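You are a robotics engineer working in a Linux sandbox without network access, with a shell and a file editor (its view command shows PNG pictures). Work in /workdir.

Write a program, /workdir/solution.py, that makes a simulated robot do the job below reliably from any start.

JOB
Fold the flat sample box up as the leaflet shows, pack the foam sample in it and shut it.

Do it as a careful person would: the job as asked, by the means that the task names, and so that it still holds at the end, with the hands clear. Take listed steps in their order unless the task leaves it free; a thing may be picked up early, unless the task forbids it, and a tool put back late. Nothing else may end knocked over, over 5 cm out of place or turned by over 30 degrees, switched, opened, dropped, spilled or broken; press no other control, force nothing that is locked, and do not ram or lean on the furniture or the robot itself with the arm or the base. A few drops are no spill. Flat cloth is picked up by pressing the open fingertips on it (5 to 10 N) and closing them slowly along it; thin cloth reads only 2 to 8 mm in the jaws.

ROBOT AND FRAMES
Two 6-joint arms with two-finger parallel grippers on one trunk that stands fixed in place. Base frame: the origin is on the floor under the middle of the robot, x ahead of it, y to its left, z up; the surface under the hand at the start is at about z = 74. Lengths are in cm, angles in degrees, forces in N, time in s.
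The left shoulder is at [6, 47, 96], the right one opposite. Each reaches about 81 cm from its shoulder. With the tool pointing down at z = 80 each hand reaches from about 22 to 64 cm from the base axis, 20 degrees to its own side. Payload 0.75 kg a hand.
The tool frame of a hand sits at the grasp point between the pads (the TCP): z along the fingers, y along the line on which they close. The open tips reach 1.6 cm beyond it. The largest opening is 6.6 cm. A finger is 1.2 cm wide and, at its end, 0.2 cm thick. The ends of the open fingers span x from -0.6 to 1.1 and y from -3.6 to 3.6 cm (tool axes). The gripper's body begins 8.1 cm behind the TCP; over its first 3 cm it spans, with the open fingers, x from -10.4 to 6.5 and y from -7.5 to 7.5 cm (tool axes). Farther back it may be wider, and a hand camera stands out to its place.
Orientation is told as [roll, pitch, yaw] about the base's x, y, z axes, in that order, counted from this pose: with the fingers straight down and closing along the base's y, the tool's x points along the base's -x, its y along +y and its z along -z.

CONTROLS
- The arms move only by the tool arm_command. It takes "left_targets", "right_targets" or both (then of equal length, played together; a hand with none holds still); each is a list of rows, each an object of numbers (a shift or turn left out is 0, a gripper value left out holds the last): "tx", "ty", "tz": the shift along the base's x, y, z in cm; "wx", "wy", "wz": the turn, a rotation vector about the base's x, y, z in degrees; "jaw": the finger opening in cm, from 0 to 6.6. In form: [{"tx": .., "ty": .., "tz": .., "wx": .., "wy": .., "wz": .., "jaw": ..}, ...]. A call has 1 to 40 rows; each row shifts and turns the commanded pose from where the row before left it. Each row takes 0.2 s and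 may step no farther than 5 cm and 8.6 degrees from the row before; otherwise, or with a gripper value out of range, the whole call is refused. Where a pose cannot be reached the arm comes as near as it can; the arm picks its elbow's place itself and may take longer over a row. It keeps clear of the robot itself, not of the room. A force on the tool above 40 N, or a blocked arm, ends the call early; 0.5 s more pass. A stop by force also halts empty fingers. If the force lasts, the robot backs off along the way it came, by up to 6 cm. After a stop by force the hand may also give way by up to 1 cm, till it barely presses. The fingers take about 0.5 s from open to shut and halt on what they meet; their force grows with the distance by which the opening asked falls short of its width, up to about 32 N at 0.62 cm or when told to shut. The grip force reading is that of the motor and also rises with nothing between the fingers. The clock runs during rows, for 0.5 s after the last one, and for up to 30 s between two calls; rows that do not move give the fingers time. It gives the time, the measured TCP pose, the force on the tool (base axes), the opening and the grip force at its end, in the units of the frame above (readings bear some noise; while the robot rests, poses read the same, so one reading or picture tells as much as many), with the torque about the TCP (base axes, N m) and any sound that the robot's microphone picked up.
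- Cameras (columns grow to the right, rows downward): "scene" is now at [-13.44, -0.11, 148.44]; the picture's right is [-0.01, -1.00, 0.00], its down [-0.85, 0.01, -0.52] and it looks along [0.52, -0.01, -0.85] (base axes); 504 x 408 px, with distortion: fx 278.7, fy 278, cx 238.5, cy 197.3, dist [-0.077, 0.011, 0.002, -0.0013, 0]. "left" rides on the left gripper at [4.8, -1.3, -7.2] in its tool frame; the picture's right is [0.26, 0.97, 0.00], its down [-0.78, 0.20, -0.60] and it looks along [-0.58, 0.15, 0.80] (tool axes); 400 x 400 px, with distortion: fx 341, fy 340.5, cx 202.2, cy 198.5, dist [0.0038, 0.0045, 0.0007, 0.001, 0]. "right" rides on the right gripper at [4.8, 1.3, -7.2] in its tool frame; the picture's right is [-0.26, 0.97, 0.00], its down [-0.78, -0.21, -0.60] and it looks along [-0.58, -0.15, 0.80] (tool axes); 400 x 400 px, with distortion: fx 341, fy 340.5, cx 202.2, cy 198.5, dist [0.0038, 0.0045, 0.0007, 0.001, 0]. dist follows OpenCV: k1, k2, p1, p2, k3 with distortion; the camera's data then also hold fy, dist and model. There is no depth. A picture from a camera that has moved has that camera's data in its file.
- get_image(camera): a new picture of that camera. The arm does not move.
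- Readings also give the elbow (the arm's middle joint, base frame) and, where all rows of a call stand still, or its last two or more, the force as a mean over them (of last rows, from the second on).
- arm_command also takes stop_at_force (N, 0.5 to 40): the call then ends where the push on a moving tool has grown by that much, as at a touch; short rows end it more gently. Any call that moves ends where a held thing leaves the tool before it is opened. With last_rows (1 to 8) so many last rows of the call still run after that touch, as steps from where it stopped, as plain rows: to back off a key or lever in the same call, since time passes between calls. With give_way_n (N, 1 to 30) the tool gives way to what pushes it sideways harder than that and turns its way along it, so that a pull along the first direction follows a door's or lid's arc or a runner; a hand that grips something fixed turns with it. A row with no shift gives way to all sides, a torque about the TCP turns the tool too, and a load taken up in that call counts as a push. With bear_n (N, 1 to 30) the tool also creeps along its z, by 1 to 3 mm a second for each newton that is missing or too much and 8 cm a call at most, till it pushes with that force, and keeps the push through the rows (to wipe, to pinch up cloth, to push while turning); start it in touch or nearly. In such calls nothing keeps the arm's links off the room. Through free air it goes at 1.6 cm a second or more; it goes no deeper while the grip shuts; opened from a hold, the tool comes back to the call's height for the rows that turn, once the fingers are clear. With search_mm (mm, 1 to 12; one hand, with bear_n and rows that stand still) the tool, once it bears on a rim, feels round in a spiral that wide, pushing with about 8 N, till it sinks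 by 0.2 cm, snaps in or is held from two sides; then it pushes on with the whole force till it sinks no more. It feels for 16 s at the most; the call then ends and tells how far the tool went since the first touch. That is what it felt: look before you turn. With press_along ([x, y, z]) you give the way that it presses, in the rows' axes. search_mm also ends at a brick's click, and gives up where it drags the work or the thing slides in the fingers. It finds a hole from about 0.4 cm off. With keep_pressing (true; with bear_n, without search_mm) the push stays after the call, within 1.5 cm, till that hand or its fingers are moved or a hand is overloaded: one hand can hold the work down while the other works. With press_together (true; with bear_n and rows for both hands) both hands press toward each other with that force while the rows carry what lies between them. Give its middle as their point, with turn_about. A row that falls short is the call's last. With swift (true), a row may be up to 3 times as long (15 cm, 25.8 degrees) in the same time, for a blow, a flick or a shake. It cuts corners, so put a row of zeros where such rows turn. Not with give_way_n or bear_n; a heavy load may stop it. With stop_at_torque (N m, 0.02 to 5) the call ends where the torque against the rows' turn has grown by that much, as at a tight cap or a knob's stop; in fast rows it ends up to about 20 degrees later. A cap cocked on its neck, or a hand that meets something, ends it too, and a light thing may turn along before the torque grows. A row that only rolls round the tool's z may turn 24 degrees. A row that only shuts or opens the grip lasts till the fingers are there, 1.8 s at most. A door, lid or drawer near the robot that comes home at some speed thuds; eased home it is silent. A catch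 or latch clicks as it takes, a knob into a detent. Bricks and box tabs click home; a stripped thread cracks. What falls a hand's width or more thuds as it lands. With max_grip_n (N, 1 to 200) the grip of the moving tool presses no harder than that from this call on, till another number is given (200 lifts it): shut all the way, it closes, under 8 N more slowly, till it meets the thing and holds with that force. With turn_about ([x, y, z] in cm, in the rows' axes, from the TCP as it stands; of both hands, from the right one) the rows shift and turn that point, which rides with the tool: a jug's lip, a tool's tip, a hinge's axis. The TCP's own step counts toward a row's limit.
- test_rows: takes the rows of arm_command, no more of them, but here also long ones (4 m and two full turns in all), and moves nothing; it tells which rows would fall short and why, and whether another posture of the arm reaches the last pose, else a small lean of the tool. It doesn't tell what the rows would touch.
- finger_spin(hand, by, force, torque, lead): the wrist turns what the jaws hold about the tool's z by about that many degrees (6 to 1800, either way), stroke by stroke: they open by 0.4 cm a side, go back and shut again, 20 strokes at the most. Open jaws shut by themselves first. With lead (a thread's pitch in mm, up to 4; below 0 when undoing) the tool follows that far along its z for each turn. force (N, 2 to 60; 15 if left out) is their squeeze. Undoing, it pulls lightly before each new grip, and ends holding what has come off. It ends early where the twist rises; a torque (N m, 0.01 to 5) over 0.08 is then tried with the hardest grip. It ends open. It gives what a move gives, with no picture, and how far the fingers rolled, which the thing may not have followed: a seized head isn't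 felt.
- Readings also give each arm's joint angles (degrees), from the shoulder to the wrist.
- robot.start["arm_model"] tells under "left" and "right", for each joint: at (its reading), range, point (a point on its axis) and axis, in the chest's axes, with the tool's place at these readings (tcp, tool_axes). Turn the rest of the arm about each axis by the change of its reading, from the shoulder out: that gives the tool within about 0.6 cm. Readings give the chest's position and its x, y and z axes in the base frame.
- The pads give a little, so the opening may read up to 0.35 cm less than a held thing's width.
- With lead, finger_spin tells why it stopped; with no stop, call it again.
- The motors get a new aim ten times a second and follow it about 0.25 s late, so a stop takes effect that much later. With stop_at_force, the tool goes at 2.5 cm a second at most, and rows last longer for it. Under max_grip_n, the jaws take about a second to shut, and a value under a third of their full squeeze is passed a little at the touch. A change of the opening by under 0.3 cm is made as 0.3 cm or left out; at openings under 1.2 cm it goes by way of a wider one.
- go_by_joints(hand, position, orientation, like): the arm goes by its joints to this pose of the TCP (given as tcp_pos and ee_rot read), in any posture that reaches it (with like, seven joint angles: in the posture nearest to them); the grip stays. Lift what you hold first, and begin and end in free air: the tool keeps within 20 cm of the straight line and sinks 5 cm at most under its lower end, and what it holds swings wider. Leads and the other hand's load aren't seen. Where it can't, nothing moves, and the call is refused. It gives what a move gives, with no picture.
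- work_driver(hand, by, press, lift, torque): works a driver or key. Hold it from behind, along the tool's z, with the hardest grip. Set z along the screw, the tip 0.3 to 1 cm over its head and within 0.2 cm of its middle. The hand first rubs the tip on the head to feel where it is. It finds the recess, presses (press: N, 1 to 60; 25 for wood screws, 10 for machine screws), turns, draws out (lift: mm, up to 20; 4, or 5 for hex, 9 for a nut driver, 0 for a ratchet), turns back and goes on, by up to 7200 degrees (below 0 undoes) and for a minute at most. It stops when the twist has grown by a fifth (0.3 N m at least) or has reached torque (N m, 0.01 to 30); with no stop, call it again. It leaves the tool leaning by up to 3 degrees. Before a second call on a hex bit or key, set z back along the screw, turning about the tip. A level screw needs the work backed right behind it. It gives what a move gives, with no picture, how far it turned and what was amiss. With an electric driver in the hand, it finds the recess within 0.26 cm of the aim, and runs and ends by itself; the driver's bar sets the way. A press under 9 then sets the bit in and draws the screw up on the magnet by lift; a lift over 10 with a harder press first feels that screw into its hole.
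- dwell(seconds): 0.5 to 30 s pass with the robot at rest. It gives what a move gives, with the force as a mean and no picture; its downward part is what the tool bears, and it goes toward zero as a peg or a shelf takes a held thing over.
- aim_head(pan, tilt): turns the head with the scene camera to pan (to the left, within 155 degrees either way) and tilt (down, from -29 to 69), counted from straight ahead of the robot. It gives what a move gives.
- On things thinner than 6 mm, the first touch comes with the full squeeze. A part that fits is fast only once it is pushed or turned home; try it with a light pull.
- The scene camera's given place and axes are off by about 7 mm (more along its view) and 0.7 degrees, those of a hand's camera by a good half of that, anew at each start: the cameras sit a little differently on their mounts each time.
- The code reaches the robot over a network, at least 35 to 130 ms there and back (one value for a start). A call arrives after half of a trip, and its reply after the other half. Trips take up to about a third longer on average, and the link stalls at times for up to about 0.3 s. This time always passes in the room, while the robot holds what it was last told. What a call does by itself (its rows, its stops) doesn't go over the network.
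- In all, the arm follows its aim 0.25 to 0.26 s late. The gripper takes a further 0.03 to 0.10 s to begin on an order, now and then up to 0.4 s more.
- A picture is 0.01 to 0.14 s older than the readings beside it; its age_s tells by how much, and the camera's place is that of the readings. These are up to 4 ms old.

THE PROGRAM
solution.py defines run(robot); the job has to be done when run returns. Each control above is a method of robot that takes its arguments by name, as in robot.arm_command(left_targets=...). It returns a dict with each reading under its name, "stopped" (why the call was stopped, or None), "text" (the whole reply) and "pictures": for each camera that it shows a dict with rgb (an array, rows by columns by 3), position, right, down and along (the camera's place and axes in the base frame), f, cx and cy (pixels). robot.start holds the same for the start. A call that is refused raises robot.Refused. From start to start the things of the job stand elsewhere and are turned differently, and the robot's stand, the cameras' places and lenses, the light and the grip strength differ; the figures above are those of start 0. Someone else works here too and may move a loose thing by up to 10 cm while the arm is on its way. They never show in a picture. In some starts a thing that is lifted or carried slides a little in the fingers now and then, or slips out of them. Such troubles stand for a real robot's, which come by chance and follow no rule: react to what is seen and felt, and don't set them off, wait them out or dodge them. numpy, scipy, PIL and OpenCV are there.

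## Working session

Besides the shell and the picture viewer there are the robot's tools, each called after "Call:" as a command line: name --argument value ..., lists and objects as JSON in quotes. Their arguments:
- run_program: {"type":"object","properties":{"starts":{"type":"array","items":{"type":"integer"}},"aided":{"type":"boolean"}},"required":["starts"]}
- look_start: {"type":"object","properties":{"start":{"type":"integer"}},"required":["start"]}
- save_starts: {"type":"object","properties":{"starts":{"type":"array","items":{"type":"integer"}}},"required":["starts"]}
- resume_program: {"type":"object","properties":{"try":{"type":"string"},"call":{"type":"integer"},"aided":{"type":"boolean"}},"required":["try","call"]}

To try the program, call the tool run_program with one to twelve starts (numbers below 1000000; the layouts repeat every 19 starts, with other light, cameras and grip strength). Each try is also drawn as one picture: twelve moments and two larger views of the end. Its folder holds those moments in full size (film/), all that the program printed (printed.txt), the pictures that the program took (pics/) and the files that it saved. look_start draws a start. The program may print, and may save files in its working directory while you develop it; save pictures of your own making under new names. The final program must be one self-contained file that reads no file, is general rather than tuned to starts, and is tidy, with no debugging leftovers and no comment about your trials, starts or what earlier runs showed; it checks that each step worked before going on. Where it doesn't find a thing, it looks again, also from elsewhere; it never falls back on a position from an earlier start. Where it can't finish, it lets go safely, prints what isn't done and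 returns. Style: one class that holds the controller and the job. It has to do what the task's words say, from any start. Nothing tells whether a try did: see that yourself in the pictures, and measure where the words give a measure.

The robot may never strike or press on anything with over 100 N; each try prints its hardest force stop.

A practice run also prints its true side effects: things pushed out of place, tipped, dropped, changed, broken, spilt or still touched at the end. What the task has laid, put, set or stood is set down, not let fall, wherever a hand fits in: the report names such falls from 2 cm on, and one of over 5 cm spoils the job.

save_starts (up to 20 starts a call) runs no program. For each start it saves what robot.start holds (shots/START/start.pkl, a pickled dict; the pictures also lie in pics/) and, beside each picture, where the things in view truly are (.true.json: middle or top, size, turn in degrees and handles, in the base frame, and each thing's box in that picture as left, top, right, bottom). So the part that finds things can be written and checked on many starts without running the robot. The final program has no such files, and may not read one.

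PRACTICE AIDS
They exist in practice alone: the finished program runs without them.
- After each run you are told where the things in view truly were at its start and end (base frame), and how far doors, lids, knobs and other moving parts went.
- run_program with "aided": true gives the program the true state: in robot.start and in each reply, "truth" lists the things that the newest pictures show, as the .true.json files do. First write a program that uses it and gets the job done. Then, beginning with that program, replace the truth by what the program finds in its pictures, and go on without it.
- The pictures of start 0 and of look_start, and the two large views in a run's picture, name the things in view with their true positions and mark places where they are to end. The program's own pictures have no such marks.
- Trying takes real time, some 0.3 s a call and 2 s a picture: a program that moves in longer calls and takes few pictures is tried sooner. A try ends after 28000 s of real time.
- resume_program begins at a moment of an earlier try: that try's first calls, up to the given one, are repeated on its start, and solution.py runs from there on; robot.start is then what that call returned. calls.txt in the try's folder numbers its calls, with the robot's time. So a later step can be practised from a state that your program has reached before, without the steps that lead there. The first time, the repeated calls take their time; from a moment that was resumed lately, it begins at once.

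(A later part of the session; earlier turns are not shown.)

```bash
cd /workdir && wc -l src/*.py && cat src/a_head.py src/b_arm.py
```

```text
  196 src/a_head.py
  255 src/b_arm.py
  458 src/c_eye.py
  533 src/d_hand.py
  425 src/e_job.py
    4 src/z_run.py
 1871 total
"""Folds the flat sample box as its leaflet shows, packs the foam sample in it and shuts it.

Lengths are in cm and angles in degrees. Poses are 4 x 4 matrices. The box's frame lies on the
table under the middle of its floor, with y toward the lid and x toward the far side wall.
"""
import itertools
import re

import cv2
import numpy as np
from scipy.ndimage import distance_transform_edt, map_coordinates
from scipy.optimize import least_squares
from scipy.spatial.transform import Rotation

HANDS = ('left', 'right')
SIGN = {'left': 1, 'right': -1}
OTHER = {'left': 'right', 'right': 'left'}
TABLE = 74.0
OPEN = 6.6
CARD = 0.16

# The arms: play in each joint, and sag for each cm by which the hand's weight levers on it.
PLAY = np.array([0.16, 1.2, 0.4, 0.22, 0.22, 0.19])
SAG = np.array([0.0, 0.028, 0.013, 0.06, 0.017, 0.0])
# The middle of a fingertip's edge, and balls (x, y, z, radius) round the gripper's body, in tool axes.
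TIP = np.array([0.3, 0.0, 1.6])
BODY = np.array([(0, -5.2, -9.6, 2.7), (0, -1.8, -9.6, 2.7), (0, 1.8, -9.6, 2.7), (0, 5.2, -9.6, 2.7),
                 (5.2, 0, -7.8, 2.2), (-7.8, 0, -11.5, 3.0), (-4, 0, -12.5, 2.5),
                 (0, 0, -13.5, 3.5), (0, 0, -17, 3.5), (0, 0, -20, 3.6)])
# The front edge and the top of the robot's own platform.
PLATFORM = (17.0, 83.5)
# The table's depth and width, the leaflet's width and height, and the foam's length, width and
# height with the height of its base and the width of its ridge.
TABLE_TOP = (61, 122)
LEAFLET = (42, 27)
FOAM = (11.0, 5.6, 3.4, 2.0, 1.8)
# The colours of the card, the table and all grey things under white light.
COLOURS = np.array([(1.14, 1, 0.755), (0.77, 1, 0.81), (1, 1, 1)])
# The points of a plan view of the table.
PLAN = np.dstack(np.meshgrid(np.arange(0, 100, 0.5), np.arange(-70, 85, 0.5), [TABLE], indexing='ij'))

# The cut of the card. For each panel: its parent, a point on its crease, the direction in which
# it leads away from that crease, and its outline, all as the card lies flat.
PANELS = {
    'floor': (None, (0, 0), (0, 1), [(-9.62, -9.05), (9.62, -9.05), (9.62, 8.85), (-9.62, 8.85)]),
    'front': ('floor', (0, -9.05), (0, -1), [(-9.65, -14.3), (9.65, -14.3), (9.65, -9.05), (-9.65, -9.05)]),
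    'top': ('front', (0, -14.3), (0, -1), [(-9.38, -14.8), (9.38, -14.8), (9.38, -14.3), (-9.38, -14.3)]),
    'inner': ('top', (0, -14.8), (0, -1), [(-9.07, -19.85), (9.07, -19.85), (9.38, -14.8), (-9.38, -14.8)]),
    'back': ('floor', (0, 8.85), (0, 1), [(-9.6, 8.85), (9.6, 8.85), (9.6, 14.0), (-9.6, 14.0)]),
    'lid': ('back', (0, 14.0), (0, 1), [(-9.25, 14.0), (9.25, 14.0), (9.25, 31.15), (-9.25, 31.15)]),
    'flap': ('lid', (0, 31.15), (0, 1), [(-8.85, 31.15), (8.85, 31.15), (7.65, 35.58), (-7.65, 35.58)]),
}
for _end, _s in (('far', 1), ('near', -1)):
    for _name, _parent, _at, _way, _outline in (
            ('side', 'floor', (9.62, 0), (1, 0), [(9.62, -8.85), (14.78, -8.85), (14.78, 8.62), (9.62, 8.62)]),
            ('front ear', f'{_end} side', (12, -8.85), (0, -1),
             [(9.81, -14.9), (13.62, -14.9), (14.64, -12.88), (14.64, -8.85), (9.81, -8.85)]),
            ('back ear', f'{_end} side', (12, 8.62), (0, 1),
             [(9.81, 8.62), (14.64, 8.62), (14.64, 12.2), (13.64, 14.23), (9.81, 14.23)]),
            ('wing', 'lid', (9.25, 22), (1, 0), [(9.25, 14.42), (9.9, 14.5), (10.81, 14.95), (12.17, 16.41),
                                                 (13.74, 19.27), (13.74, 28.88), (9.25, 30.65)])):
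        PANELS[f'{_end} {_name}'] = (_parent, (_s * _at[0], _at[1]), (_s * _way[0], _way[1]),
                                     [(_s * x, y) for x, y in _outline[::_s]])
NAMES = list(PANELS)
SIDES, WINGS = ('far side', 'near side'), ('far wing', 'near wing')
EARS = ('near back ear', 'far back ear', 'near front ear', 'far front ear')
# The width of a side, and the angle from which a finger can sweep it up.
SIDE, AJAR = 5.16, 8
# Where along the front wall the right hand lifts it and where it tucks the inner wall in, and how low it grips it then.
LIFT, PINCH, GRIP = -3.0, 4.5, 1.4
# How the back wall and the lid stand, once bent, while the wings are rolled in.
AIRY = {'back': 36, 'lid': 33}
# The place (x, y, yaw) at which both arms reach the box best, and how far apart two places count.
BENCH, YARDSTICK = np.array([36.0, 2.0, 3.0]), (1, 1, 0.4)
# Room (cm, or thirds of a joint's degrees) with which the box is left where it is, and beyond which more is no better.
ENOUGH, AMPLE = 2.0, 3.5


def unit(v):
    v = np.asarray(v, float)
    return v / np.linalg.norm(v, axis=-1, keepdims=True)


def pose(at=(0, 0, 0), turn=(0, 0, 0)):
    """The pose with this place and this rotation vector."""
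    T = np.eye(4)
    T[:3, :3] = cv2.Rodrigues(np.radians(np.asarray(turn, float)))[0]
    T[:3, 3] = at
    return T


def level(place):
    """The pose on the table at (x, y, yaw)."""
    return pose((*place[:2], TABLE), (0, 0, place[2]))


def place_of(T):
    return np.r_[T[:2, 3], np.degrees(np.arctan2(T[1, 0], T[0, 0]))]


def inverse(T):
    return np.linalg.inv(T)


def carry(T, points):
    return np.asarray(points, float) @ T[:3, :3].T + T[:3, 3]


def turn_of(R):
    return Rotation.from_matrix(R[..., :3, :3]).as_rotvec(degrees=True)


def spin(axis, angles):
    """Rotation matrices about the y (1) or z (2) axis."""
    c, s = np.cos(np.radians(angles)), np.sin(np.radians(angles))
    i, j = (axis + 1) % 3, (axis + 2) % 3
    R = np.zeros(np.shape(angles) + (3, 3))
    R[..., axis, axis] = 1
    R[..., i, i], R[..., j, j], R[..., i, j], R[..., j, i] = c, c, -s, s
    return R


def sin(a):
    return np.sin(np.radians(a))


def cos(a):
    return np.cos(np.radians(a))


def heading(a):
    """The direction at this angle in a crease's frame."""
    return np.array([cos(a), 0, sin(a)])


def within(frame, way):
    return [(frame @ T, jaw) for T, jaw in way]


def rectangle(length, width):
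    return np.array([(-1, -1), (1, -1), (1, 1), (-1, 1)]) * (length, width) / 2


def climb(score, x, steps, levels):
    """The best score near x and where it is, found along each axis in turn with ever shorter steps."""
    x = np.array(x, float)
    best = score(x)
    for moves in np.diag(steps) / 2.0 ** np.arange(levels)[:, None, None]:
        for _ in range(4):
            before = best
            for move in moves:
                for step in (move, -move):
                    start = best
                    while (value := score(x + step)) > best:
                        best, x = value, x + step
                    if best > start:
                        break
            if best == before:
                break
    return best, x


class Stuck(Exception):
    """A step could not be carried out."""


class BoxPacker:
    """The controller of the two arms, their eyes and the job."""

    def __init__(self, robot):
        self.robot = robot
        self.links, self.limits = {}, {}
        self.q, self.aim, self.slack, self.bias, self.goal = {}, {}, {}, {}, {}
        self.jaw = dict.fromkeys(HANDS, OPEN)
        # For the hands that bear on something: by how many degrees the shoulder is aimed too low.
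        self.pressing = {}
        self.carrying = set()
        self.flip = dict.fromkeys(HANDS, 0)
        # Corrections: for each camera its turn and shift on its mount, for each arm its joints' offsets.
        self.mount = {name: np.zeros(6) for name in HANDS + ('scene',)}
        self.offset = {h: np.zeros(6) for h in HANDS}
        self.sightings, self.backdrop, self.hues = [], {}, {}
        self.box = None
        self.fold = dict.fromkeys(NAMES, 0.0)
        # The folds that are being worked on, with the range in which each is looked for; how often each was bent.
        self.free, self.bends = {}, dict.fromkeys(NAMES, 0)
        self.table = self.leaflet = self.foam = None
        # Where the box lay when the present step went wrong, and the grips by which it would not slide.
        self.mishaps, self.bad_grips = [], []
        self.head, self.clicks, self.packed = None, 0, False
        self.reading = robot.start
        for h in HANDS:
            self.measure_arm(h, robot.start)
            self.restart_arm(h)
        self.cut_edges()

    # ------------------------------------------------------------------ kinematics

    def measure_arm(self, h, start):
        model, joints = start['arm_model'][h], [0, 1, 3, 4, 5, 6]
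        points = np.array(model['point'])[joints]
        upper, fore, hand = np.diff([points[1], points[2], points[4], model['tcp']], axis=0)
        lean = np.degrees(np.arccos(unit(upper)[2])) - model['at'][1]
        self.links[h] = (points[1] + start['chest position'], *np.linalg.norm([upper, fore, hand], axis=1), lean)
        self.limits[h] = np.array(model['range'])[joints].T

    def chain(self, h, q):
        """The tool's poses, and the places of shoulder, elbow and wrist, at these joint angles."""
        shoulder, upper, fore, hand, lean = self.links[h]
        q, s = np.asarray(q, float), -SIGN[h]
        pan = spin(2, s * q[..., 0])
        elbow = shoulder + upper * (pan @ spin(1, q[..., 1] + lean))[..., 2]
        forearm = pan @ spin(1, q[..., 1] + q[..., 2])
        wrist = elbow + fore * forearm[..., 2]
        T = np.zeros(q.shape[:-1] + (4, 4))
        T[..., :3, :3] = forearm @ spin(2, s * q[..., 3]) @ spin(1, q[..., 4]) @ spin(2, s * q[..., 5])
        T[..., :3, 3] = wrist + hand * T[..., :3, 2]
        T[..., 3, 3] = 1
        return T, shoulder, elbow, wrist

    def fk(self, h, q):
        return self.chain(h, q)[0]

    def ik(self, h, T):
        """Joint angles for these poses, elbow up and wrist bent down; an arm too short is stretched."""
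        shoulder, upper, fore, hand, lean = self.links[h]
        T, s = np.asarray(T), -SIGN[h]
        w = T[..., :3, 3] - hand * T[..., :3, 2] - shoulder
        pan = np.degrees(np.arctan2(w[..., 1], w[..., 0]))
        bend = np.degrees(np.arccos(np.clip(((w * w).sum(-1) - upper ** 2 - fore ** 2) / (2 * upper * fore), -1, 1)))
        lift = np.degrees(np.arctan2(np.hypot(w[..., 0], w[..., 1]), w[..., 2])
                          - np.arctan2(fore * sin(bend), upper + fore * cos(bend)))
        W = np.swapaxes(spin(2, pan) @ spin(1, lift + bend), -1, -2) @ T[..., :3, :3]
        wrist = np.degrees([s * np.arctan2(W[..., 1, 2], W[..., 0, 2]), np.arccos(np.clip(W[..., 2, 2], -1, 1)),
                            s * np.arctan2(W[..., 2, 1], -W[..., 2, 0])])
        return np.stack([s * pan, lift - lean, bend + lean, *wrist], -1)

    def leeway(self, h, q):
        """How many degrees a run of joint angles keeps from the limits, a stretched arm and a straight wrist."""
        q = np.atleast_2d(q)
        low, high = self.limits[h] + self.offset[h]
        room = min((q - low).min(), (high - q).min(), q[:, 2].min() - 28, q[:, 4].min() - 12)
        return -90 if len(q) > 1 and np.abs(np.diff(q, axis=0)).max() > 120 else room

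    def tool(self, h):
        """Where the tool truly is."""
        return self.fk(h, self.q[h] + self.offset[h])

    def sag(self, h, q):
        T, shoulder, elbow, wrist = self.chain(h, q)
        across = spin(2, -SIGN[h] * q[0])[:, 1]
        forearm = unit(wrist - elbow)
        axes = [across, across, across, -SIGN[h] * forearm, unit(np.cross(forearm, T[:3, 2])), across]
        weight = carry(T, (0, 0, -11))
        levers = np.cross(axes, weight - np.array([shoulder, shoulder, elbow, wrist, wrist, wrist]))
        return -SAG * levers[:, 2]

    # ------------------------------------------------------------------ motion

    def read_joints(self, h):
        r = self.reading
        T = pose(r[f'{h}_tcp_pos'])
        T[:3, :3] = Rotation.from_euler('xyz', r[f'{h}_ee_rot'], degrees=True).as_matrix() * [-1, 1, -1]
        T[:3, :3] = np.array(r['chest axes']) @ T[:3, :3]
        T[:3, 3] = np.array(r['chest axes']) @ T[:3, 3]
        coarse = np.array(r[f'{h}_joint angles'])[[0, 1, 3, 4, 5, 6]]
        return coarse + np.clip(self.ik(h, T) - coarse, -0.05, 0.05)

    def restart_arm(self, h):
        """Takes up an arm's state from its readings alone."""
        self.q[h] = self.read_joints(h)
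        self.aim[h] = self.q[h] - self.sag(h, self.q[h])
        self.slack[h], self.bias[h] = np.zeros(6), np.zeros(6)
        self.goal[h] = self.q[h] + self.offset[h]

    def rows_for(self, h, steps):
        """For each step the rows that bring the joints there in spite of their play and sag, and how far they go."""
        rows, at, went = [], self.q[h].copy(), np.zeros(6)
        for goal, jaw in steps:
            change = goal - self.offset[h] - at
            moves = np.abs(change) > 0.06
            went = np.where(moves, np.where(went * change > 0, went, 0) + change, went)
            at = np.where(moves, at + change, at)
            self.slack[h] = np.where(moves, PLAY * np.sign(change), self.slack[h])
            if self.pressing.get(h):
                self.slack[h][1] = PLAY[1]
            aim = at + self.slack[h] - self.sag(h, at) - self.bias[h]
            aim[1] += self.pressing.get(h, 0)
            old, new = self.fk(h, [self.aim[h], aim])
            step = np.r_[new[:3, 3] - old[:3, 3], turn_of(new[:3, :3] @ old[:3, :3].T)]
            parts = int(max(np.linalg.norm(step[:3]) / 4.95, np.linalg.norm(step[3:]) / 8.5)) + 1
            row = dict(zip(('tx', 'ty', 'tz', 'wx', 'wy', 'wz'), map(float, step / parts)))
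            if jaw != self.jaw[h]:
                row['jaw'] = float(jaw)
            rows.append([row] * parts)
            self.aim[h], self.goal[h], self.jaw[h] = aim, goal, jaw
        return rows, went

    def play(self, h, steps, **options):
        """Plays a list of (joint angles, jaw), and learns from where the joints end."""
        done = 0
        while done < len(steps):
            groups, went = self.rows_for(h, steps[done:done + 32])
            rows, owners = sum(groups, []), np.repeat(done + np.arange(len(groups)), [len(g) for g in groups])
            done += len(groups)
            for i in range(0, len(rows), 40):
                try:
                    reply = self.robot.arm_command(**{f'{h}_targets': rows[i:i + 40]}, **options)
                except self.robot.Refused as refusal:
                    self.restart_arm(h)
                    raise Stuck(f'a move was refused: {refusal}') from None
                self.note(reply, h if i + 40 >= len(rows) else None, went)
                trouble = reply['stopped'] or ('short by' in reply['text'] and 'out of reach')
                if not trouble:
                    continue
                self.restart_arm(h)
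                if 'force' in trouble:
                    self.restart_arm(OTHER[h])
                if 'left the tool' not in trouble or h in self.carrying:
                    raise Stuck(f'a move ended early: {trouble}')
                # Jaws that only brushed or squashed something: the move goes on.
                done = owners[i + int(re.search(r'stopped in row (\d+)', reply['text'])[1]) - 1]
                self.jaw[h] = None
                break

    def note(self, reading, moved=None, went=0):
        self.reading = reading
        self.clicks += ' '.join(re.findall('heard: (.*)', reading['text'])).count('click')
        for h in HANDS:
            self.q[h] = self.read_joints(h)
            if h == moved or h not in self.pressing:
                behind = self.aim[h] + self.sag(h, self.q[h]) + self.bias[h] - self.q[h]
                sliding = (np.abs(went) > 0.4) & (h == moved)
                self.slack[h] = np.where(sliding, self.slack[h], np.clip(behind, -PLAY, PLAY))
                if h == moved and h not in self.pressing:
                    self.bias[h] = np.clip(self.bias[h] + self.slack[h] - behind, -1.2, 1.2)

    def dwell(self, seconds):
        self.note(self.robot.dwell(seconds=seconds))

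    def line(self, h, way, step, start=None):
        """The steps along straight lines through the (pose, jaw) of this way."""
        T, jaw = start or (self.fk(h, self.goal[h]), self.jaw[h])
        poses, jaws = [], []
        for U, opening in way:
            shift, turn = U[:3, 3] - T[:3, 3], turn_of(U[:3, :3] @ T[:3, :3].T)
            count = int(max(np.linalg.norm(shift) / step, np.linalg.norm(turn) / 6)) + 1
            for f in np.arange(1, count + 1) / count:
                poses.append(pose(T[:3, 3] + f * shift, f * turn) @ pose(turn=turn_of(T)))
                jaws.append(opening if f == 1 else jaw + f * (opening - jaw))
            T, jaw = U, opening
        return list(zip(self.ik(h, poses), jaws))

    def move(self, h, way, step=1.5, **options):
        """Moves a hand along a way: a list of (pose, jaw)."""
        self.play(h, self.line(h, way, step), **options)

    def miss(self, h):
        """By how much the fingertips fall short of where they were sent."""
        return carry(self.fk(h, self.goal[h]), TIP) - carry(self.tool(h), TIP)

    def settle(self, h, within=0.13):
        for _ in range(3):
            if np.linalg.norm(self.miss(h)) > within:
                self.play(h, [(self.goal[h], self.jaw[h])])

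    # ------------------------------------------------------------------ keeping clear

    def balls(self, h, q, jaw):
        """Centres and radii of balls that cover the fingers (the first eight), the gripper and the arm."""
        T, shoulder, elbow, wrist = self.chain(h, np.atleast_2d(q))
        fingers = [(TIP[0], s * (jaw / 2 + 0.1 + 0.17 * d), TIP[2] - d, 0.4 + 0.26 * d)
                   for d in (0.5, 2, 4, 6.5) for s in (1, -1)]
        local = np.r_[fingers, BODY]
        hand = local[:, :3] @ np.swapaxes(T[:, :3, :3], 1, 2) + T[:, None, :3, 3]
        arm = [wrist + f * (elbow - wrist) for f in (0.17, 0.35, 0.55, 0.78, 1)] + [(elbow + shoulder) / 2]
        return np.concatenate([hand, np.stack(arm, 1)], 1), np.r_[local[:, 3], [3.8] * len(arm)]

    def room(self, h, q, jaw=OPEN, other=None, transit=False):
        """The least gap to the furniture and the robot itself; in transit also to the box and the foam."""
        centres, radii = self.balls(h, q, jaw)
        gaps = [(centres[..., 2] - TABLE - radii)[:, 0 if transit else 8:], self.leaflet_gap(centres) - radii]
        if not transit:
            gaps.append(self.on_table(centres[:, :2][centres[:, :2, 2] < TABLE + 0.8]) + 1)
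        elif self.box is not None:
            gaps.append(np.linalg.norm(centres[:, :18, None] - self.standing_points(), axis=-1) - radii[:18, None])
        # The robot guards itself by its uncorrected readings and with a margin; what is left beyond that is surer.
        centres = self.balls(h, q - self.offset[h], jaw)[0]
        gaps.append(1.5 * (np.linalg.norm(np.maximum(centres[..., ::2] - PLATFORM, 0), axis=-1) - radii - 1.8))
        if other is not False:
            o = OTHER[h]
            other, opening = (self.goal[o], self.jaw[o] or 1) if other is None else (other, OPEN)
            theirs, sizes = self.balls(o, other - self.offset[o], opening)
            gaps.append(2 * (np.linalg.norm(centres[:, :, None] - theirs[:, None], axis=-1) - radii[:, None] - sizes - 1))
        return min(g.min(initial=99) for g in gaps)

    def leaflet_gap(self, points):
        """How far these points are from the leaflet, which leans back on its stand."""
        if self.leaflet is None:
            return np.full(np.shape(points)[:-1], 99.0)
        u, v, w = np.moveaxis(carry(inverse(self.leaflet), points), -1, 0)
        beyond = np.array([w * sin(15) - u * cos(15), np.abs(v) - LEAFLET[0] / 2, w - LEAFLET[1]])
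        return np.linalg.norm(np.maximum(beyond, 0), axis=0) + np.minimum(beyond.max(0), 0)

    def standing_points(self):
        points = self.edge_points(self.box, self.fold)[0][::2]
        points = points[points[:, 2] > TABLE + 1]
        if self.foam is not None:
            top = list(itertools.product(np.linspace(-5.5, 5.5, 6), (-2.8, 0, 2.8), [3.4]))
            points = np.r_[points, carry(self.foam, top)]
        return points

    def sweep(self, points):
        """Joint angles along straight lines in joint space, in steps that fit a row."""
        steps = []
            count = int(np.linalg.norm((b - a) * [2.2, 2.2, 1.5, 1, 1.1, 1]) / 7) + 1
            steps += list(a + (b - a) * (np.arange(1, count + 1) / count)[:, None])
        return np.array(steps)

    def home(self, h):
        """Joint angles with the hand drawn back to its own side, out of the scene camera's view of the box."""
        return self.ik(h, pose((31, SIGN[h] * 40, 104), (0, 180, 0)))

    def route(self, h, q):
        """A way through free air to these joint angles, over the top or by way of home if need be."""
        def raised(p, by):
            T = self.fk(h, p)
            T[:3, 3] += by * unit([0, 0, 1] - T[:3, 2])
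            return self.ik(h, T)

        start = self.goal[h]
        need = min(2.0, self.room(h, start, self.jaw[h], transit=True), self.room(h, q, self.jaw[h], transit=True))
        vias = [[]] + [[raised(start, by), raised(q, by)] for by in (4, 9, 16)]
        vias += [[raised(start, by), self.home(h), raised(q, by)] for by in (5, 12)]
        best = None
        for via in vias:
            steps = self.sweep([start, *via, q])
            gap = min(self.room(h, steps, self.jaw[h], transit=True),
                      self.leeway(h, via) + 8 if via else 99)
            if gap > need - 0.3:
                return steps
            if best is None or gap > best[0]:
                best = gap, steps
        if best[0] < min(0, need - 1):
            raise Stuck(f'the {h} hand finds no free way')
        return best[1]

    def travel(self, h, q, jaw=None):
        self.play(h, [(p, self.jaw[h] if jaw is None else jaw) for p in self.route(h, q)])
```

```bash
cd /workdir && cat src/e_job.py src/z_run.py; cat dev/harness.py
```

```text
    # ------------------------------------------------------------------ the job

    def search(self, find):
        """Gives what a finder makes of the scene view, with the head turned elsewhere if need be."""
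        for pan, tilt in ((0, 56), (0, 56), (-25, 56), (25, 56), (0, 42)):
            self.aim_head(pan, tilt)
            found = find(self.snap('scene'))
            if found is not None:
                break
        self.aim_head(0, 56)
        return found

    def aim_head(self, pan, tilt):
        if self.head != (pan, tilt):
            self.head = pan, tilt
            self.note(self.robot.aim_head(pan=pan, tilt=tilt))

    def take_stock(self, free=None):
        """Looks, with the hands out of the way, at the foam and at the box with these or the last free folds."""
        self.free = free or self.free
        self.foam = self.find_foam(self.look(self.free))
        if self.foam is None and not self.packed:
            self.foam = self.search(self.find_foam)

    def get_ready(self):
        """Finds everything and learns, from the flat card, how the hands and cameras truly stand."""
        for h in HANDS:
            self.play(h, [(p, OPEN) for p in self.sweep([self.goal[h], self.home(h)])])
        self.box = None
        self.box = self.search(self.find_box)
        if self.box is None:
            raise Stuck('the flat box is not to be seen')
        view, place = self.snap('scene'), 1 + max((s[1] for s in self.sightings), default=0)
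        if not self.add_sighting(view, place):
            raise Stuck('the flat box is not seen well')
        self.calibrate()
        for h in HANDS:
            if sum(s[0]['name'] == h for s in self.sightings) >= 5:
                continue
            self.table, self.leaflet = self.find_table(view)
            self.take_stock()
            known = len(self.sightings)
            self.survey(h, place, 7)
            self.go_home()
            self.refine([view], {}, 0.7, [])
            before = place_of(self.box)
            self.look()
            if np.abs((place_of(self.box) - before) / (0.4, 0.4, 1.5)).max() > 1:
                del self.sightings[known:]
                raise Stuck('the box has moved')
            if len(self.sightings) < known + 3:
                raise Stuck(f'the {h} hand does not see the box well')
        self.table, self.leaflet = self.find_table(view)

    def raise_sides(self):
        far, near = SIDES
        for _ in range(7):
            self.take_stock()
            if self.fold[far] < 78:
                self.raise_side(far)
            elif self.fold[near] < AJAR:
                self.crack_near_side()
            elif self.fold[near] < 78:
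                self.raise_side(near)
            else:
                return
        raise Stuck('the sides do not stay up')

    def crack_near_side(self):
        """One hand pins the near side while the other tips the floor up, so that the side stays ajar."""
        options = {}
        for slant, h, along, lean in itertools.product((0, 14), HANDS, (4, 0), (0, 20)):
            way = self.tipping_way('far side', SIGN[h] * along, -SIGN[h] * lean, (14, 28, 42), slant)
            pin = self.holding_way(OTHER[h], (-12.6, -SIGN[h] * 3), CARD, 20, 0, 1.5)
            options[h, along, lean, slant] = [(OTHER[h], pin, [way])]
        (other, pin, (way,)), = options[self.arrange(options, self.shape(tipped=self.tipped('far side', 42)))]
        h = OTHER[other]
        self.hold(other, pin, [way])
        self.pinch(h, way)
        self.free.update({'near side': (0, 110), 'near wing': (0, 40)})
        self.go(h, way[2:], 1)
        self.dwell(3)
        self.go(h, way[3:1:-1], 1)
        self.lift_off(other)
        self.go(h, [(way[1][0], 0)], 1)
        self.fold.update({'near side': 15, 'near wing': 10})
        self.go(h, way[1::-1])
        self.go_home()

    def raise_side(self, name):
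        """Bends a side over so far that it springs back to stand square."""
        options, over = {}, 155 + 3 * min(self.bends[name], 2)
        for h, along, spot in itertools.product(HANDS, (4.5, 0), (5, 12)):
            way = self.prying_way(name, SIGN[h] * along)[::2] + self.sweeping_way(h, name, SIGN[h] * along, (60, 90, 125, over))
            options[h, SIGN[h] * along, spot] = [(OTHER[h], self.holding_way(OTHER[h], (0, -SIGN[h] * spot)), [way])]
        key = h, along, _ = self.arrange(options, self.shape({name: 25}))
        (other, hold, (way,)), = options[key]
        self.hold(other, hold, [way], 2.2)
        self.approach(h, way)
        self.look()
        self.free[name] = (0, 110)
        if self.fold[name] < AJAR:
            self.pry(h, name, along)
        start = self.fold[name]
        self.go(h, within(self.crease(name, along), [self.chisel(SIDE + 0.8, max(0.1, SIDE * sin(start) - 1.1))]))
        self.pressing[h] = 0
        self.go(h, self.sweeping_way(h, name, along, [*np.linspace(start, 90, 6), 110, 130, 145, over]), 0.8)
        self.dwell(6)
        del self.pressing[h]
        self.fold[name] = 86
        self.bends[name] += 1
        self.free.update({ear: (-50, 10) for ear in EARS if PANELS[ear][0] == name})
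        back = self.sweeping_way(h, name, along, (135, 110, 80, 60))
        self.go(h, back + [(pose((0, 0, 4.5)) @ back[-1][0], OPEN)])
        self.lift_off(other)
        self.go_home(h, other)

    def ear_task(self, name, spot):
        holder = 'right' if 'back' in name else 'left'
        way = self.rolling_way(name, [self.fold[name]], 3.5, -3) + self.rolling_way(name, np.linspace(self.fold[name], 160, 6))
        return holder, self.holding_way(holder, (0, SIGN[holder] * spot)), [way]

    def fold_ears(self):
        free = {name: (-50, 110) for name in EARS}
        for _ in range(8):
            self.take_stock(free)
            left = [name for name in EARS if self.fold[name] < 70]
            if not left:
                return
            options = {(name, spot): [self.ear_task(name, spot)] for name in left for spot in (2, 0)}
            name, spot = self.arrange(options)
            holder, hold, _ = self.ear_task(name, spot)
            pair = [name]
            for twin in left:
                tasks = options[twin, spot]
                if twin != name and tasks[0][0] == holder and not self.foam_in_way(place_of(self.box), tasks):
                    if self.merit(holder, hold, then=tasks[0][2] + options[name, spot][0][2], other=False) > 1.5:
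                        pair.append(twin)
            self.hold(holder, hold, [options[name, spot][0][2][0] for name in pair])
            for name in pair:
                self.look()
                self.roll(OTHER[holder], name, 158 + 3 * min(self.bends[name], 2), 2)
            self.go_home(OTHER[holder])
            self.lift_off(holder)
            self.go_home()
        raise Stuck('the ears do not stay in')

    def front_tasks(self):
        tuck = self.tucking_way()
        return [('left', self.tipping_way('near side', 2, -15, (12, 0)), [self.lifting_way()[::2] + tuck[::2]]),
                ('right', tuck[::4], [self.latching_way()])]

    def fold_front(self):
        free = {'front': (0, 100), 'inner': (0, 130)}
        self.take_stock(free)
        if self.fold['front'] > 75:
            return
        tasks = self.front_tasks()
        self.arrange({'front': tasks})
        self.pinch(*tasks[0])
        self.look()
        way, (tipped, down) = self.lifting_way(), tasks[0][1][2:]
        flat = self.fold['front'] < 25
        self.approach('right', (way if flat else way[-1:]) + self.tucking_way(), then=[self.latching_way()])
        if flat:
            self.go('right', way[1:2])
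            self.settle('right')
            self.go('left', [tipped])
            self.go('right', way[2:3], 0.7)
            self.go('left', [down], 1)
        self.pressing['left'] = 1
        self.go('left', [down])
        if flat:
            self.go('right', way[3:-4], 1)
            self.dwell(1.5)
            self.go('right', way[-4:])
            self.fold.update(front=48)
            self.look(free)
            if self.fold['front'] < 25:
                raise Stuck('the front wall did not come up')
        self.clicks = 0
        self.tuck_inner_wall()
        self.latch()
        self.go_home()
        self.look({'front': (30, 100), 'inner': (0, 100)})
        if self.fold['front'] < 75:
            self.fold.update(top=0, inner=110)
            raise Stuck('the tabs did not click home')
        self.fold.update(dict.fromkeys(('front', 'top', 'inner', *SIDES, *EARS[2:]), 90))

    def tuck_inner_wall(self):
        way = self.tucking_way()
        self.go('right', way[:1])
        self.go('right', way[1:10], 0.7)
        self.fold.update(front=51, inner=100)
        self.pressing['right'] = 0
        for step in way[10:-1]:
            self.go('right', [step], 0.7, max_grip_n=7)
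        self.go('right', way[-1:], 0.5, max_grip_n=200)
        for _ in range(5):
            if self.reading['right_opening'] > 0.8:
                self.dwell(2)
        if not 0.4 < self.reading['right_opening'] < 0.8:
            raise Stuck('the inner wall did not go down')
        self.lift_off('left')

    def latch(self):
        """The left hand presses on the wall's top, with the right hand's jaws loosely round it, till the tabs click."""
        held = self.box
        self.fold.update(front=90, top=90, inner=90)
        self.look()
        self.approach('left', self.latching_way())
        for y in (-8.6, -8.3, -8.9):
            way = self.latching_way(y)
            self.go('left', way[1:2])
            self.settle('left')
            for self.pressing['left'] in (0.5, 2.5, 4):
                if self.clicks < 2:
                    self.go('left', way[2:], 0.5)
                if self.pressing['left'] > 1 and not self.jaw['right']:
                    self.go('right', self.pinching_way('front', PINCH, [1.1], 1.5), frame=held)
            del self.pressing['left']
            if self.clicks >= 2:
                break
        self.lift_off('left')
        self.go('right', self.pinching_way('front', PINCH, [1.1, 8], 3), frame=held)

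    def lid_way(self, name):
        """The left hand's way to bend the back wall, a wing or the flap."""
        if name in WINGS:
            return [self.rolling_way(name, [0], 3.5, -7, AIRY) + self.rolling_way(name, range(0, 171, 34), folds=AIRY)
                    + self.rolling_way(name, [130, 90], 2.7, -7, AIRY)]
        if name == 'flap':
            return [self.flap_way([(35, 32, 0)], 4, 7) + self.flap_way([(20, 2, a) for a in (0, 60, 124)], 0, 2.2)]
        return [self.dressing_way(), self.slipping_way() + self.raising_way()]

    def prepare_lid(self):
        """Bends the back wall up, then the lid's wings and its flap in, while the right hand holds the front wall."""
        free = {'back': (0, 70), 'lid': (-15, 60), 'flap': (-30, 100), **{name: (0, 110) for name in WINGS}}
        self.take_stock(free)
        grip = self.pinching_way('front', 0, (8, GRIP))
        for _ in range(10):
            left = [name for name in WINGS if self.fold[name] + 2.5 * np.sign(PANELS[name][1][0]) < 86 - 2 * self.bends[name]]
            if left and (self.fold['back'] < 15 or self.fold['back'] + self.fold['lid'] < 35):
                left.insert(0, 'back')
            left += ['flap'] * int(self.fold['flap'] < 52)
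            if self.jaw['right'] == 0 and (not left or min(self.merit('left', way) for way in self.lid_way(left[0])) < 1.5):
                self.go_home('left')
                self.lift_off('right')
                self.go_home()
            if not left:
                return
            if self.jaw['right'] != 0:
                tasks = [('right', grip, [way for name in left for way in self.lid_way(name)])]
                low = self.shape({'back': 10, 'lid': 0} if left[0] == 'back' else {'back': 20, 'lid': 2} if 'flap' in left[0] else AIRY)
                if self.best_place(tasks, BENCH, low)[1] < ENOUGH - 0.2:
                    tasks = [('right', grip, self.lid_way(left[0]))]
                self.arrange({'lid': tasks}, low)
                self.pinch(*tasks[0])
            if left[0] in WINGS:
                self.roll('left', left[0], 163 + 3 * min(self.bends[left[0]], 2), 4)
            else:
                (self.raise_back if left[0] == 'back' else self.bend_flap)()
            self.look(free)
        raise Stuck('the wings and the flap do not stay in')

    def raise_back(self):
        """The left hand takes the lid up by its flap; while that lies flat, the right tips the tray to let it under."""
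        way = self.raising_way()
        if self.fold['back'] < 15:
            self.approach('left', self.dressing_way())
            self.go('left', self.dressing_way()[1:], 2)
        if self.fold['back'] + self.fold['lid'] > 14:
            self.take_flap(way, 1.5)
        else:
            under, grip = self.slipping_way(), self.pinching_way('front', 0, [GRIP], 0)
            self.approach('left', under + way)
            self.go('left', under[1:2])
            self.settle('left')
            self.go('right', within(pose((0, -9.1, 0), (15, 0, 0)) @ pose((0, 9.1, 0)), grip))
            self.go('left', under[2:3])
            self.go('right', grip)
            self.go('left', under[3:4])
            self.go('left', under[4:])
        self.go('left', way[:-3])
        self.dwell(2)
        self.go('left', way[-3:])
        self.dwell(3)
        self.fold.update(back=35, lid=33, flap=0)
        rest = [(36, 36, 0)]
        self.go('left', self.flap_way(rest) + self.flap_way(rest, 4) + self.flap_way(rest, 4, 7))

    def take_flap(self, then, reach):
        """The left hand grips the flap of the raised lid, ready to go on along this way."""
        back, lid, flap = (self.fold[name] for name in ('back', 'lid', 'flap'))
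        now = [(back, lid, max(flap, 30 - back - lid))]
        self.approach('left', self.flap_way(now, 4, 7) + self.flap_way(now, 0, reach) + then)
        self.go('left', self.flap_way(now, 4, reach))
        self.settle('left')
        self.go('left', self.flap_way(now, 0, reach))

    def bend_flap(self):
        """The left hand draws the lid down by its flap, which it can then roll over."""
        back, lid, flap = (self.fold[name] for name in ('back', 'lid', 'flap'))
        turn = [((back + 20) / 2, (lid + 2) / 2, flap)] + [(20, 2, a) for a in (10, 40, 70, 100, 124) if a > flap]
        self.take_flap(self.flap_way(turn, 0, 2.2), 2.2)
        self.go('left', self.flap_way(turn, 0, 2.2))
        self.dwell(2)
        self.fold.update(back=24, lid=12, flap=67)
        end = [(24, 12, 70)]
        self.go('left', self.flap_way([(22, 6, 100)] + end, 0, 2.2) + self.flap_way(end, 3, 2.2) + self.flap_way(end, 3, 7))

    def foam_is_in(self):
        """Whether the foam lies on the floor, clear of where the wings and the flap come down."""
        corners = np.c_[rectangle(*FOAM[:2]), [0] * 4]
        return self.foam is not None and (np.abs(carry(inverse(self.box) @ self.foam, corners))[:, :2] < (8.3, 6)).all()

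    def pack_foam(self):
        self.take_stock({'back': (0, 70), 'lid': (-15, 60)})
        if self.foam is None:
            raise Stuck('the foam is not to be seen')
        if not self.foam_is_in():
            down = self.foam_way((8, 0.6))
            if self.merit('right', down, self.foam) < 2.2:
                self.park_foam(self.zone(place_of(self.box), []))
            self.arrange({lean: [('right', self.foam_way((8, 0.6), lean=lean), [])] for lean in (0, 20, -20)})
            self.carry_foam([self.box @ pose((0, 0.3, 0), (0, 0, yaw)) for yaw in (0, 180, 90, 270)], CARD)
        if not self.foam_is_in():
            raise Stuck('the foam does not lie in the box')
        self.packed = True

    def shut_lid(self):
        free = {'back': (0, 100), 'lid': (-15, 100), 'flap': (0, 110)}
        self.look(free)
        self.foam = None
        if self.is_shut():
            return
        press = self.cornering_way([(83, 14, OPEN, 4), (83, 14, OPEN, 0), (91.5, 20, OPEN, 0)])
        if self.fold['back'] + self.fold['lid'] < 168:
            corner = self.cornering_way([(62, 13, 5.7, 4), (67, 38, 3.5, 0), (77, 48, 3.5, 0)]) + press
            self.put_wings_in(corner, free)
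            self.tuck_flap(corner)
        else:
            self.approach('right', press)
        self.pressing['right'] = 0
        self.go('right', press[1:], 0.6)
        self.dwell(5)
        self.fold.update(back=88, lid=92, flap=88)
        self.lift_off('right')
        self.go_home()
        self.look(free)
        if not self.is_shut():
            raise Stuck('the lid does not stay shut')

    def put_wings_in(self, corner, free):
        """With the right hand holding the tray, the left stands the back wall up and tilts the lid."""
        hold, tilt = self.holding_way('right', (0, -8.2), 5.2, 57), self.tilting_way()
        stand = self.standing_way(self.fold['back'], self.fold['lid'])
        self.arrange({'shut': [('right', hold, [stand + tilt]), ('left', stand + tilt, [corner[:2]]), ('right', corner, [])]})
        self.hold('right', hold, [stand + tilt])
        self.approach('left', stand + tilt, then=[corner[:2]])
        self.go('left', stand[1:])
        self.fold.update(back=85, lid=max(self.fold['lid'], 32))
        self.look(free)
        self.go('left', tilt, 0.7)
        self.fold.update(back=90, lid=60)
        self.look(free)
        if self.fold['back'] < 80 or self.fold['lid'] < 50:
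            raise Stuck('the wings do not go in')
        del self.pressing['right']
        self.go('right', [(pose((0, -back, up)) @ hold[-1][0], OPEN) for back, up in ((0.3, 0.5), (4, 0.8), (8, 4))])

    def tuck_flap(self, corner):
        """The right hand takes the lid over and steers the flap in, while the left is a stop behind the back wall."""
        self.approach('right', corner[:2])
        self.go('right', self.cornering_way([(62, 13, 5.7, 0), (64, 13, 5.7, 0)]), 0.8)
        self.go('left', self.pushing_way([(90, 58, 6, 1), (85, 34, 1, 1.2), (80, 34, -1.2, 0.8), (90, 34, -1.2, 0)]), 1)
        self.go('right', self.cornering_way([(65.5, 24, 4.5, 0), (67, 38, 3.5, 0)]), 0.8)
        self.go('right', self.cornering_way([(77, 48, 3.5, 0)]), 0.6)
        self.go('right', self.cornering_way([(82, 22, 3.5, 0)]), 0.6)
        self.go('right', self.cornering_way([(83, 10, 4.5, 0), (83, 14, OPEN, 0)]), 0.8)
        self.fold.update(back=88, lid=84, flap=92)
        self.look({'back': (70, 100), 'lid': (60, 95)})
        if self.fold['back'] + self.fold['lid'] < 168:
            raise Stuck('the flap did not go in')
        self.go('left', self.pushing_way([(90, 34, -1.2, 5)]))

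    def is_shut(self):
        return self.fold['back'] > 80 and self.fold['back'] + self.fold['lid'] > 174

    def let_go(self):
        """Opens both hands and draws them back, each first along its own fingers."""
        self.carrying.clear()
        for h in sorted(HANDS, key=lambda h: h in self.pressing):
            self.pressing.pop(h, None)
            for rise in (0, 3):
                try:
                    T, jaw = self.tool(h), self.jaw[h] if self.jaw[h] and self.jaw[h] > 1.4 else OPEN
                    if T[2, 3] < TABLE + 25:
                        self.move(h, [(T, jaw), (pose((0, 0, 1.5 + rise)) @ T @ pose((0, 0, rise - 6)), jaw)], max_grip_n=200)
                    self.go_home(h)
                    break
                except Stuck:
                    continue

    def run(self):
        steps = [('finding the things', self.get_ready), ('raising the sides', self.raise_sides),
                 ('folding the ears in', self.fold_ears), ('folding the front wall', self.fold_front),
                 ('bending the back wall, wings and flap', self.prepare_lid), ('packing the foam', self.pack_foam),
                 ('shutting the lid', self.shut_lid)]
        for i, (name, step) in enumerate(steps):
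            self.mishaps = []
            for _ in range(6):
                try:
                    step()
                    break
                except Stuck as trouble:
                    print(f'While {name}: {trouble}.')
                    self.mishaps += [] if self.box is None else [place_of(self.box)]
                    self.let_go()
            else:
                print('Not done: ' + ', '.join(name for name, _ in steps[i:]) + '.')
                return
        print('The box is folded, packed and shut.')


def run(robot):
    BoxPacker(robot).run()

import pickle, time, traceback
np.set_printoptions(precision=1,suppress=True,linewidth=200)
STEPS=['get_ready','raise_sides','fold_ears','fold_front','prepare_lid','pack_foam','shut_lid']
STOP=None; TRIES=4
class Halt(Exception): pass
def short(k): return ''.join(w[0] for w in k.split()) if ' ' in k else k
class Tap:
    def __init__(s,r,own): s.r=r; s.own=own; s.start=r.start; s.Refused=r.Refused
    def __getattr__(s,n):
        def f(**k):
            o=getattr(s.r,n)(**k); s.own.got(o,n); return o
        return f
class Dev(BoxPacker):
    def __init__(s,robot):
        s.n=0; s.T={}; s.log=[]; s.out=open('out.txt','w'); s.clock=0; s.txt=open('texts.txt','w'); s.fresh=set(); s.stage=0; s.tries={}; s.trace=[]
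        s.got(robot.start,'start'); s.n=0
        super().__init__(Tap(robot,s))
        if robot.start.get('clock',0)>1:
            c=min((pickle.load(open(f,'rb')) for f in RESUME),key=lambda c:abs(c['clock']-robot.start['clock'])+np.abs(c['reading']['left_tcp_pos']-np.array(robot.start['left_tcp_pos'])).sum())
            s.__dict__.update(c); s.tries={}
    def got(s,o,n):
        print(s.n+1,n,o.get('text','').split('truth')[0][:1500],file=s.txt,flush=True)
        s.n+=1; s.clock=o.get('clock',s.clock)
        for t in o.get('truth',[]): s.T[t['name'].replace('flat sample box ','')]=t
        s.fresh={t['name'].replace('flat sample box ','') for t in o.get('truth',[])}
        if o.get('stopped'): s.p(f' #{s.n} STOPPED',o['stopped'][:150])
        for l in re.findall('heard: (.*)',o.get('text','')): s.p(f' #{s.n} heard',l)
    def p(s,*a): print(*a,file=s.out,flush=True)
    def note(s,reading,moved=None,went=0):
        super().note(reading,moved,went)
        if moved and s.box is not None:
            import inspect
            s.trace.append(s.line_for('<'.join([f.function+':'+str(f.lineno) for f in inspect.stack(0)[1:9] if f.function not in('play','move','go','f','run','main')][:2]),moved))
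    def snap(s,c):
        v=super().snap(c)
        s.log.append(dict(view={k:x for k,x in v.items() if k not in('cues','grey','blue')},n=s.n,eye=s.camera(v),truth=(s.true_box(),s.true_fold(),s.true_foam()) if s.T else None,box=s.box,fold=dict(s.fold),foam=s.foam,fresh=s.fresh,mount=s.mount[c].copy(),q=dict(s.q),offset=dict(s.offset)))
        return v
    def mark(s,name):
        d={k:v for k,v in s.__dict__.items() if k not in('robot','out','log','txt','trace')}
        d['sightings']=[({k:x for k,x in v.items() if k not in('cues','grey','blue','rgb')},*r) for v,*r in s.sightings]
        pickle.dump(d,open(f'ck_{name}.pkl','wb')); s.p(f'== {name} call {s.n} t={s.clock:.0f} cpu={time.process_time():.0f}')
    TN={'front':'front wall','top':'wall top','inner':'inner wall','back':'back wall','lid':'lid','flap':'lid flap'}
    for e,f in (('far','right'),('near','left')):
        TN.update({f'{e} side':f'{f} side',f'{e} front ear':f'{f} front ear',f'{e} back ear':f'{f} back ear',f'{e} wing':f'{f} lid wing'})
    def true_fold(s): return {n:float(s.T[s.TN[n]]['now']) if n in s.TN and s.TN[n] in s.T else 0.0 for n in NAMES}
    def true_foam(s):
        f=s.T.get('foam sample'); return f and level((*f['centre'][:2],f['yaw']))
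    def true_box(s):
        ref={'front wall':(0,-9.05),'back wall':(0,8.85),'left side':(-9.62,-.115),'right side':(9.62,-.115)}
        k=[n for n in ref if n in s.T and n in s.fresh]
        if len(k)<2: return None
        A=np.array([ref[n] for n in k])@[1,1j]; P=np.array([s.T[n]['pivot'][:2] for n in k])@[1,1j]
        z=((P-P.mean())*np.conj(A-A.mean())).sum(); z/=abs(z); c=P.mean()-z*A.mean()
        return pose((c.real,c.imag,TABLE),(0,0,np.degrees(np.angle(z))))
    def line_for(s,tag,*hands):
        b=s.true_box(); t=s.T.get('flat sample box',{})
        return ' '.join(map(str,[f'#{s.n} {tag}',*[f"{h[0]}:{carry(inverse(s.box)@s.tool(h),TIP)} miss{s.miss(h)} j{s.reading[h+'_opening']}" for h in hands],
            '' if b is None else place_of(b),*(['tilt',t.get('tilt')] if t.get('tilt') else []),
            ' '.join(f"{short(k)}={v:.0f}" for k,v in s.true_fold().items() if abs(v)>.7 and s.TN.get(k) in s.fresh)]))
    def brief(s,tag,*hands): s.p(s.line_for(tag,*hands))
    def track(s,views,free):
        r=super().track(views,free); l=s.log[-len(views)]; tr=l['truth']; l['fit']=(s.box,dict(s.fold)); l['free']=free
        s.p(f' #{s.n} look {r[0]}/{r[1]}',place_of(s.box),*([f'err{place_of(s.box)-place_of(tr[0])}'] if tr and tr[0] is not None else []),
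            *[f'{short(k)}={s.fold[k]:.0f}'+(f'({tr[1][k]:.0f})' if tr and s.TN.get(k) in l['fresh'] else '') for k in NAMES if k in free or tr and s.TN.get(k) in l['fresh'] and abs(tr[1][k]-s.fold[k])>8])
        return r
    def take_stock(s,*a,**k):
        super().take_stock(*a,**k); t=s.true_foam()
        if s.foam is None or t is not None and np.linalg.norm((s.foam-t)[:2,3])>1: s.p('  foam',None if s.foam is None else place_of(s.foam),'true',None if t is None else place_of(t))
    def calibrate(s):
        f=super().calibrate(); s.cal=f.cost; return f
    def let_go(s):
        s.p('  LET GO',*traceback.format_exc().strip().split('\n')[-1:]); super().let_go()
    def arrange(s,*a,**k):
        t=time.process_time(); r=super().arrange(*a,**k); s.p(' arranged',r,f'{time.process_time()-t:.0f}s'); return r
    def drag(s,place,*a,**k): s.p(' drag to',place); return super().drag(place,*a,**k)
    def carry_foam(s,targets,*a,**k):
        s.p(' carry foam',place_of(s.foam)); super().carry_foam(targets,*a,**k); s.p('  to',s.foam is not None and place_of(s.foam))
def wrap(i,name):
    def f(s):
        if i<s.stage: return
        if name==STOP: s.mark(name); raise Halt
        s.stage=i; k=s.tries[name]=s.tries.get(name,0)+1
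        if k>TRIES: s.mark(name+str(k)); raise Halt
        s.mark(name+('' if k==1 else str(k))); getattr(BoxPacker,name)(s)
        if i==0: s.p(' sightings',[sum(x[0]['name']==h for x in s.sightings) for h in HANDS],f'cost {s.cal:.0f}',*s.offset.values(),'table',place_of(s.table),'leaflet',s.leaflet is not None and place_of(s.leaflet))
        s.stage=i+1
    setattr(Dev,name,f)
for i,name in enumerate(STEPS): wrap(i,name)
def main(d): d.run()
def run(robot):
    d=Dev(robot)
    try: main(d)
    except Halt: pass
    except Exception: d.p(traceback.format_exc()); print('EXC')
    finally:
        pickle.dump(d.log,open('log.pkl','wb')); open('trace.txt','w').write('\n'.join(d.trace)); d.p('end',d.n,d.clock,f'cpu={time.process_time():.0f}')
        if d.T: d.brief('final')
```

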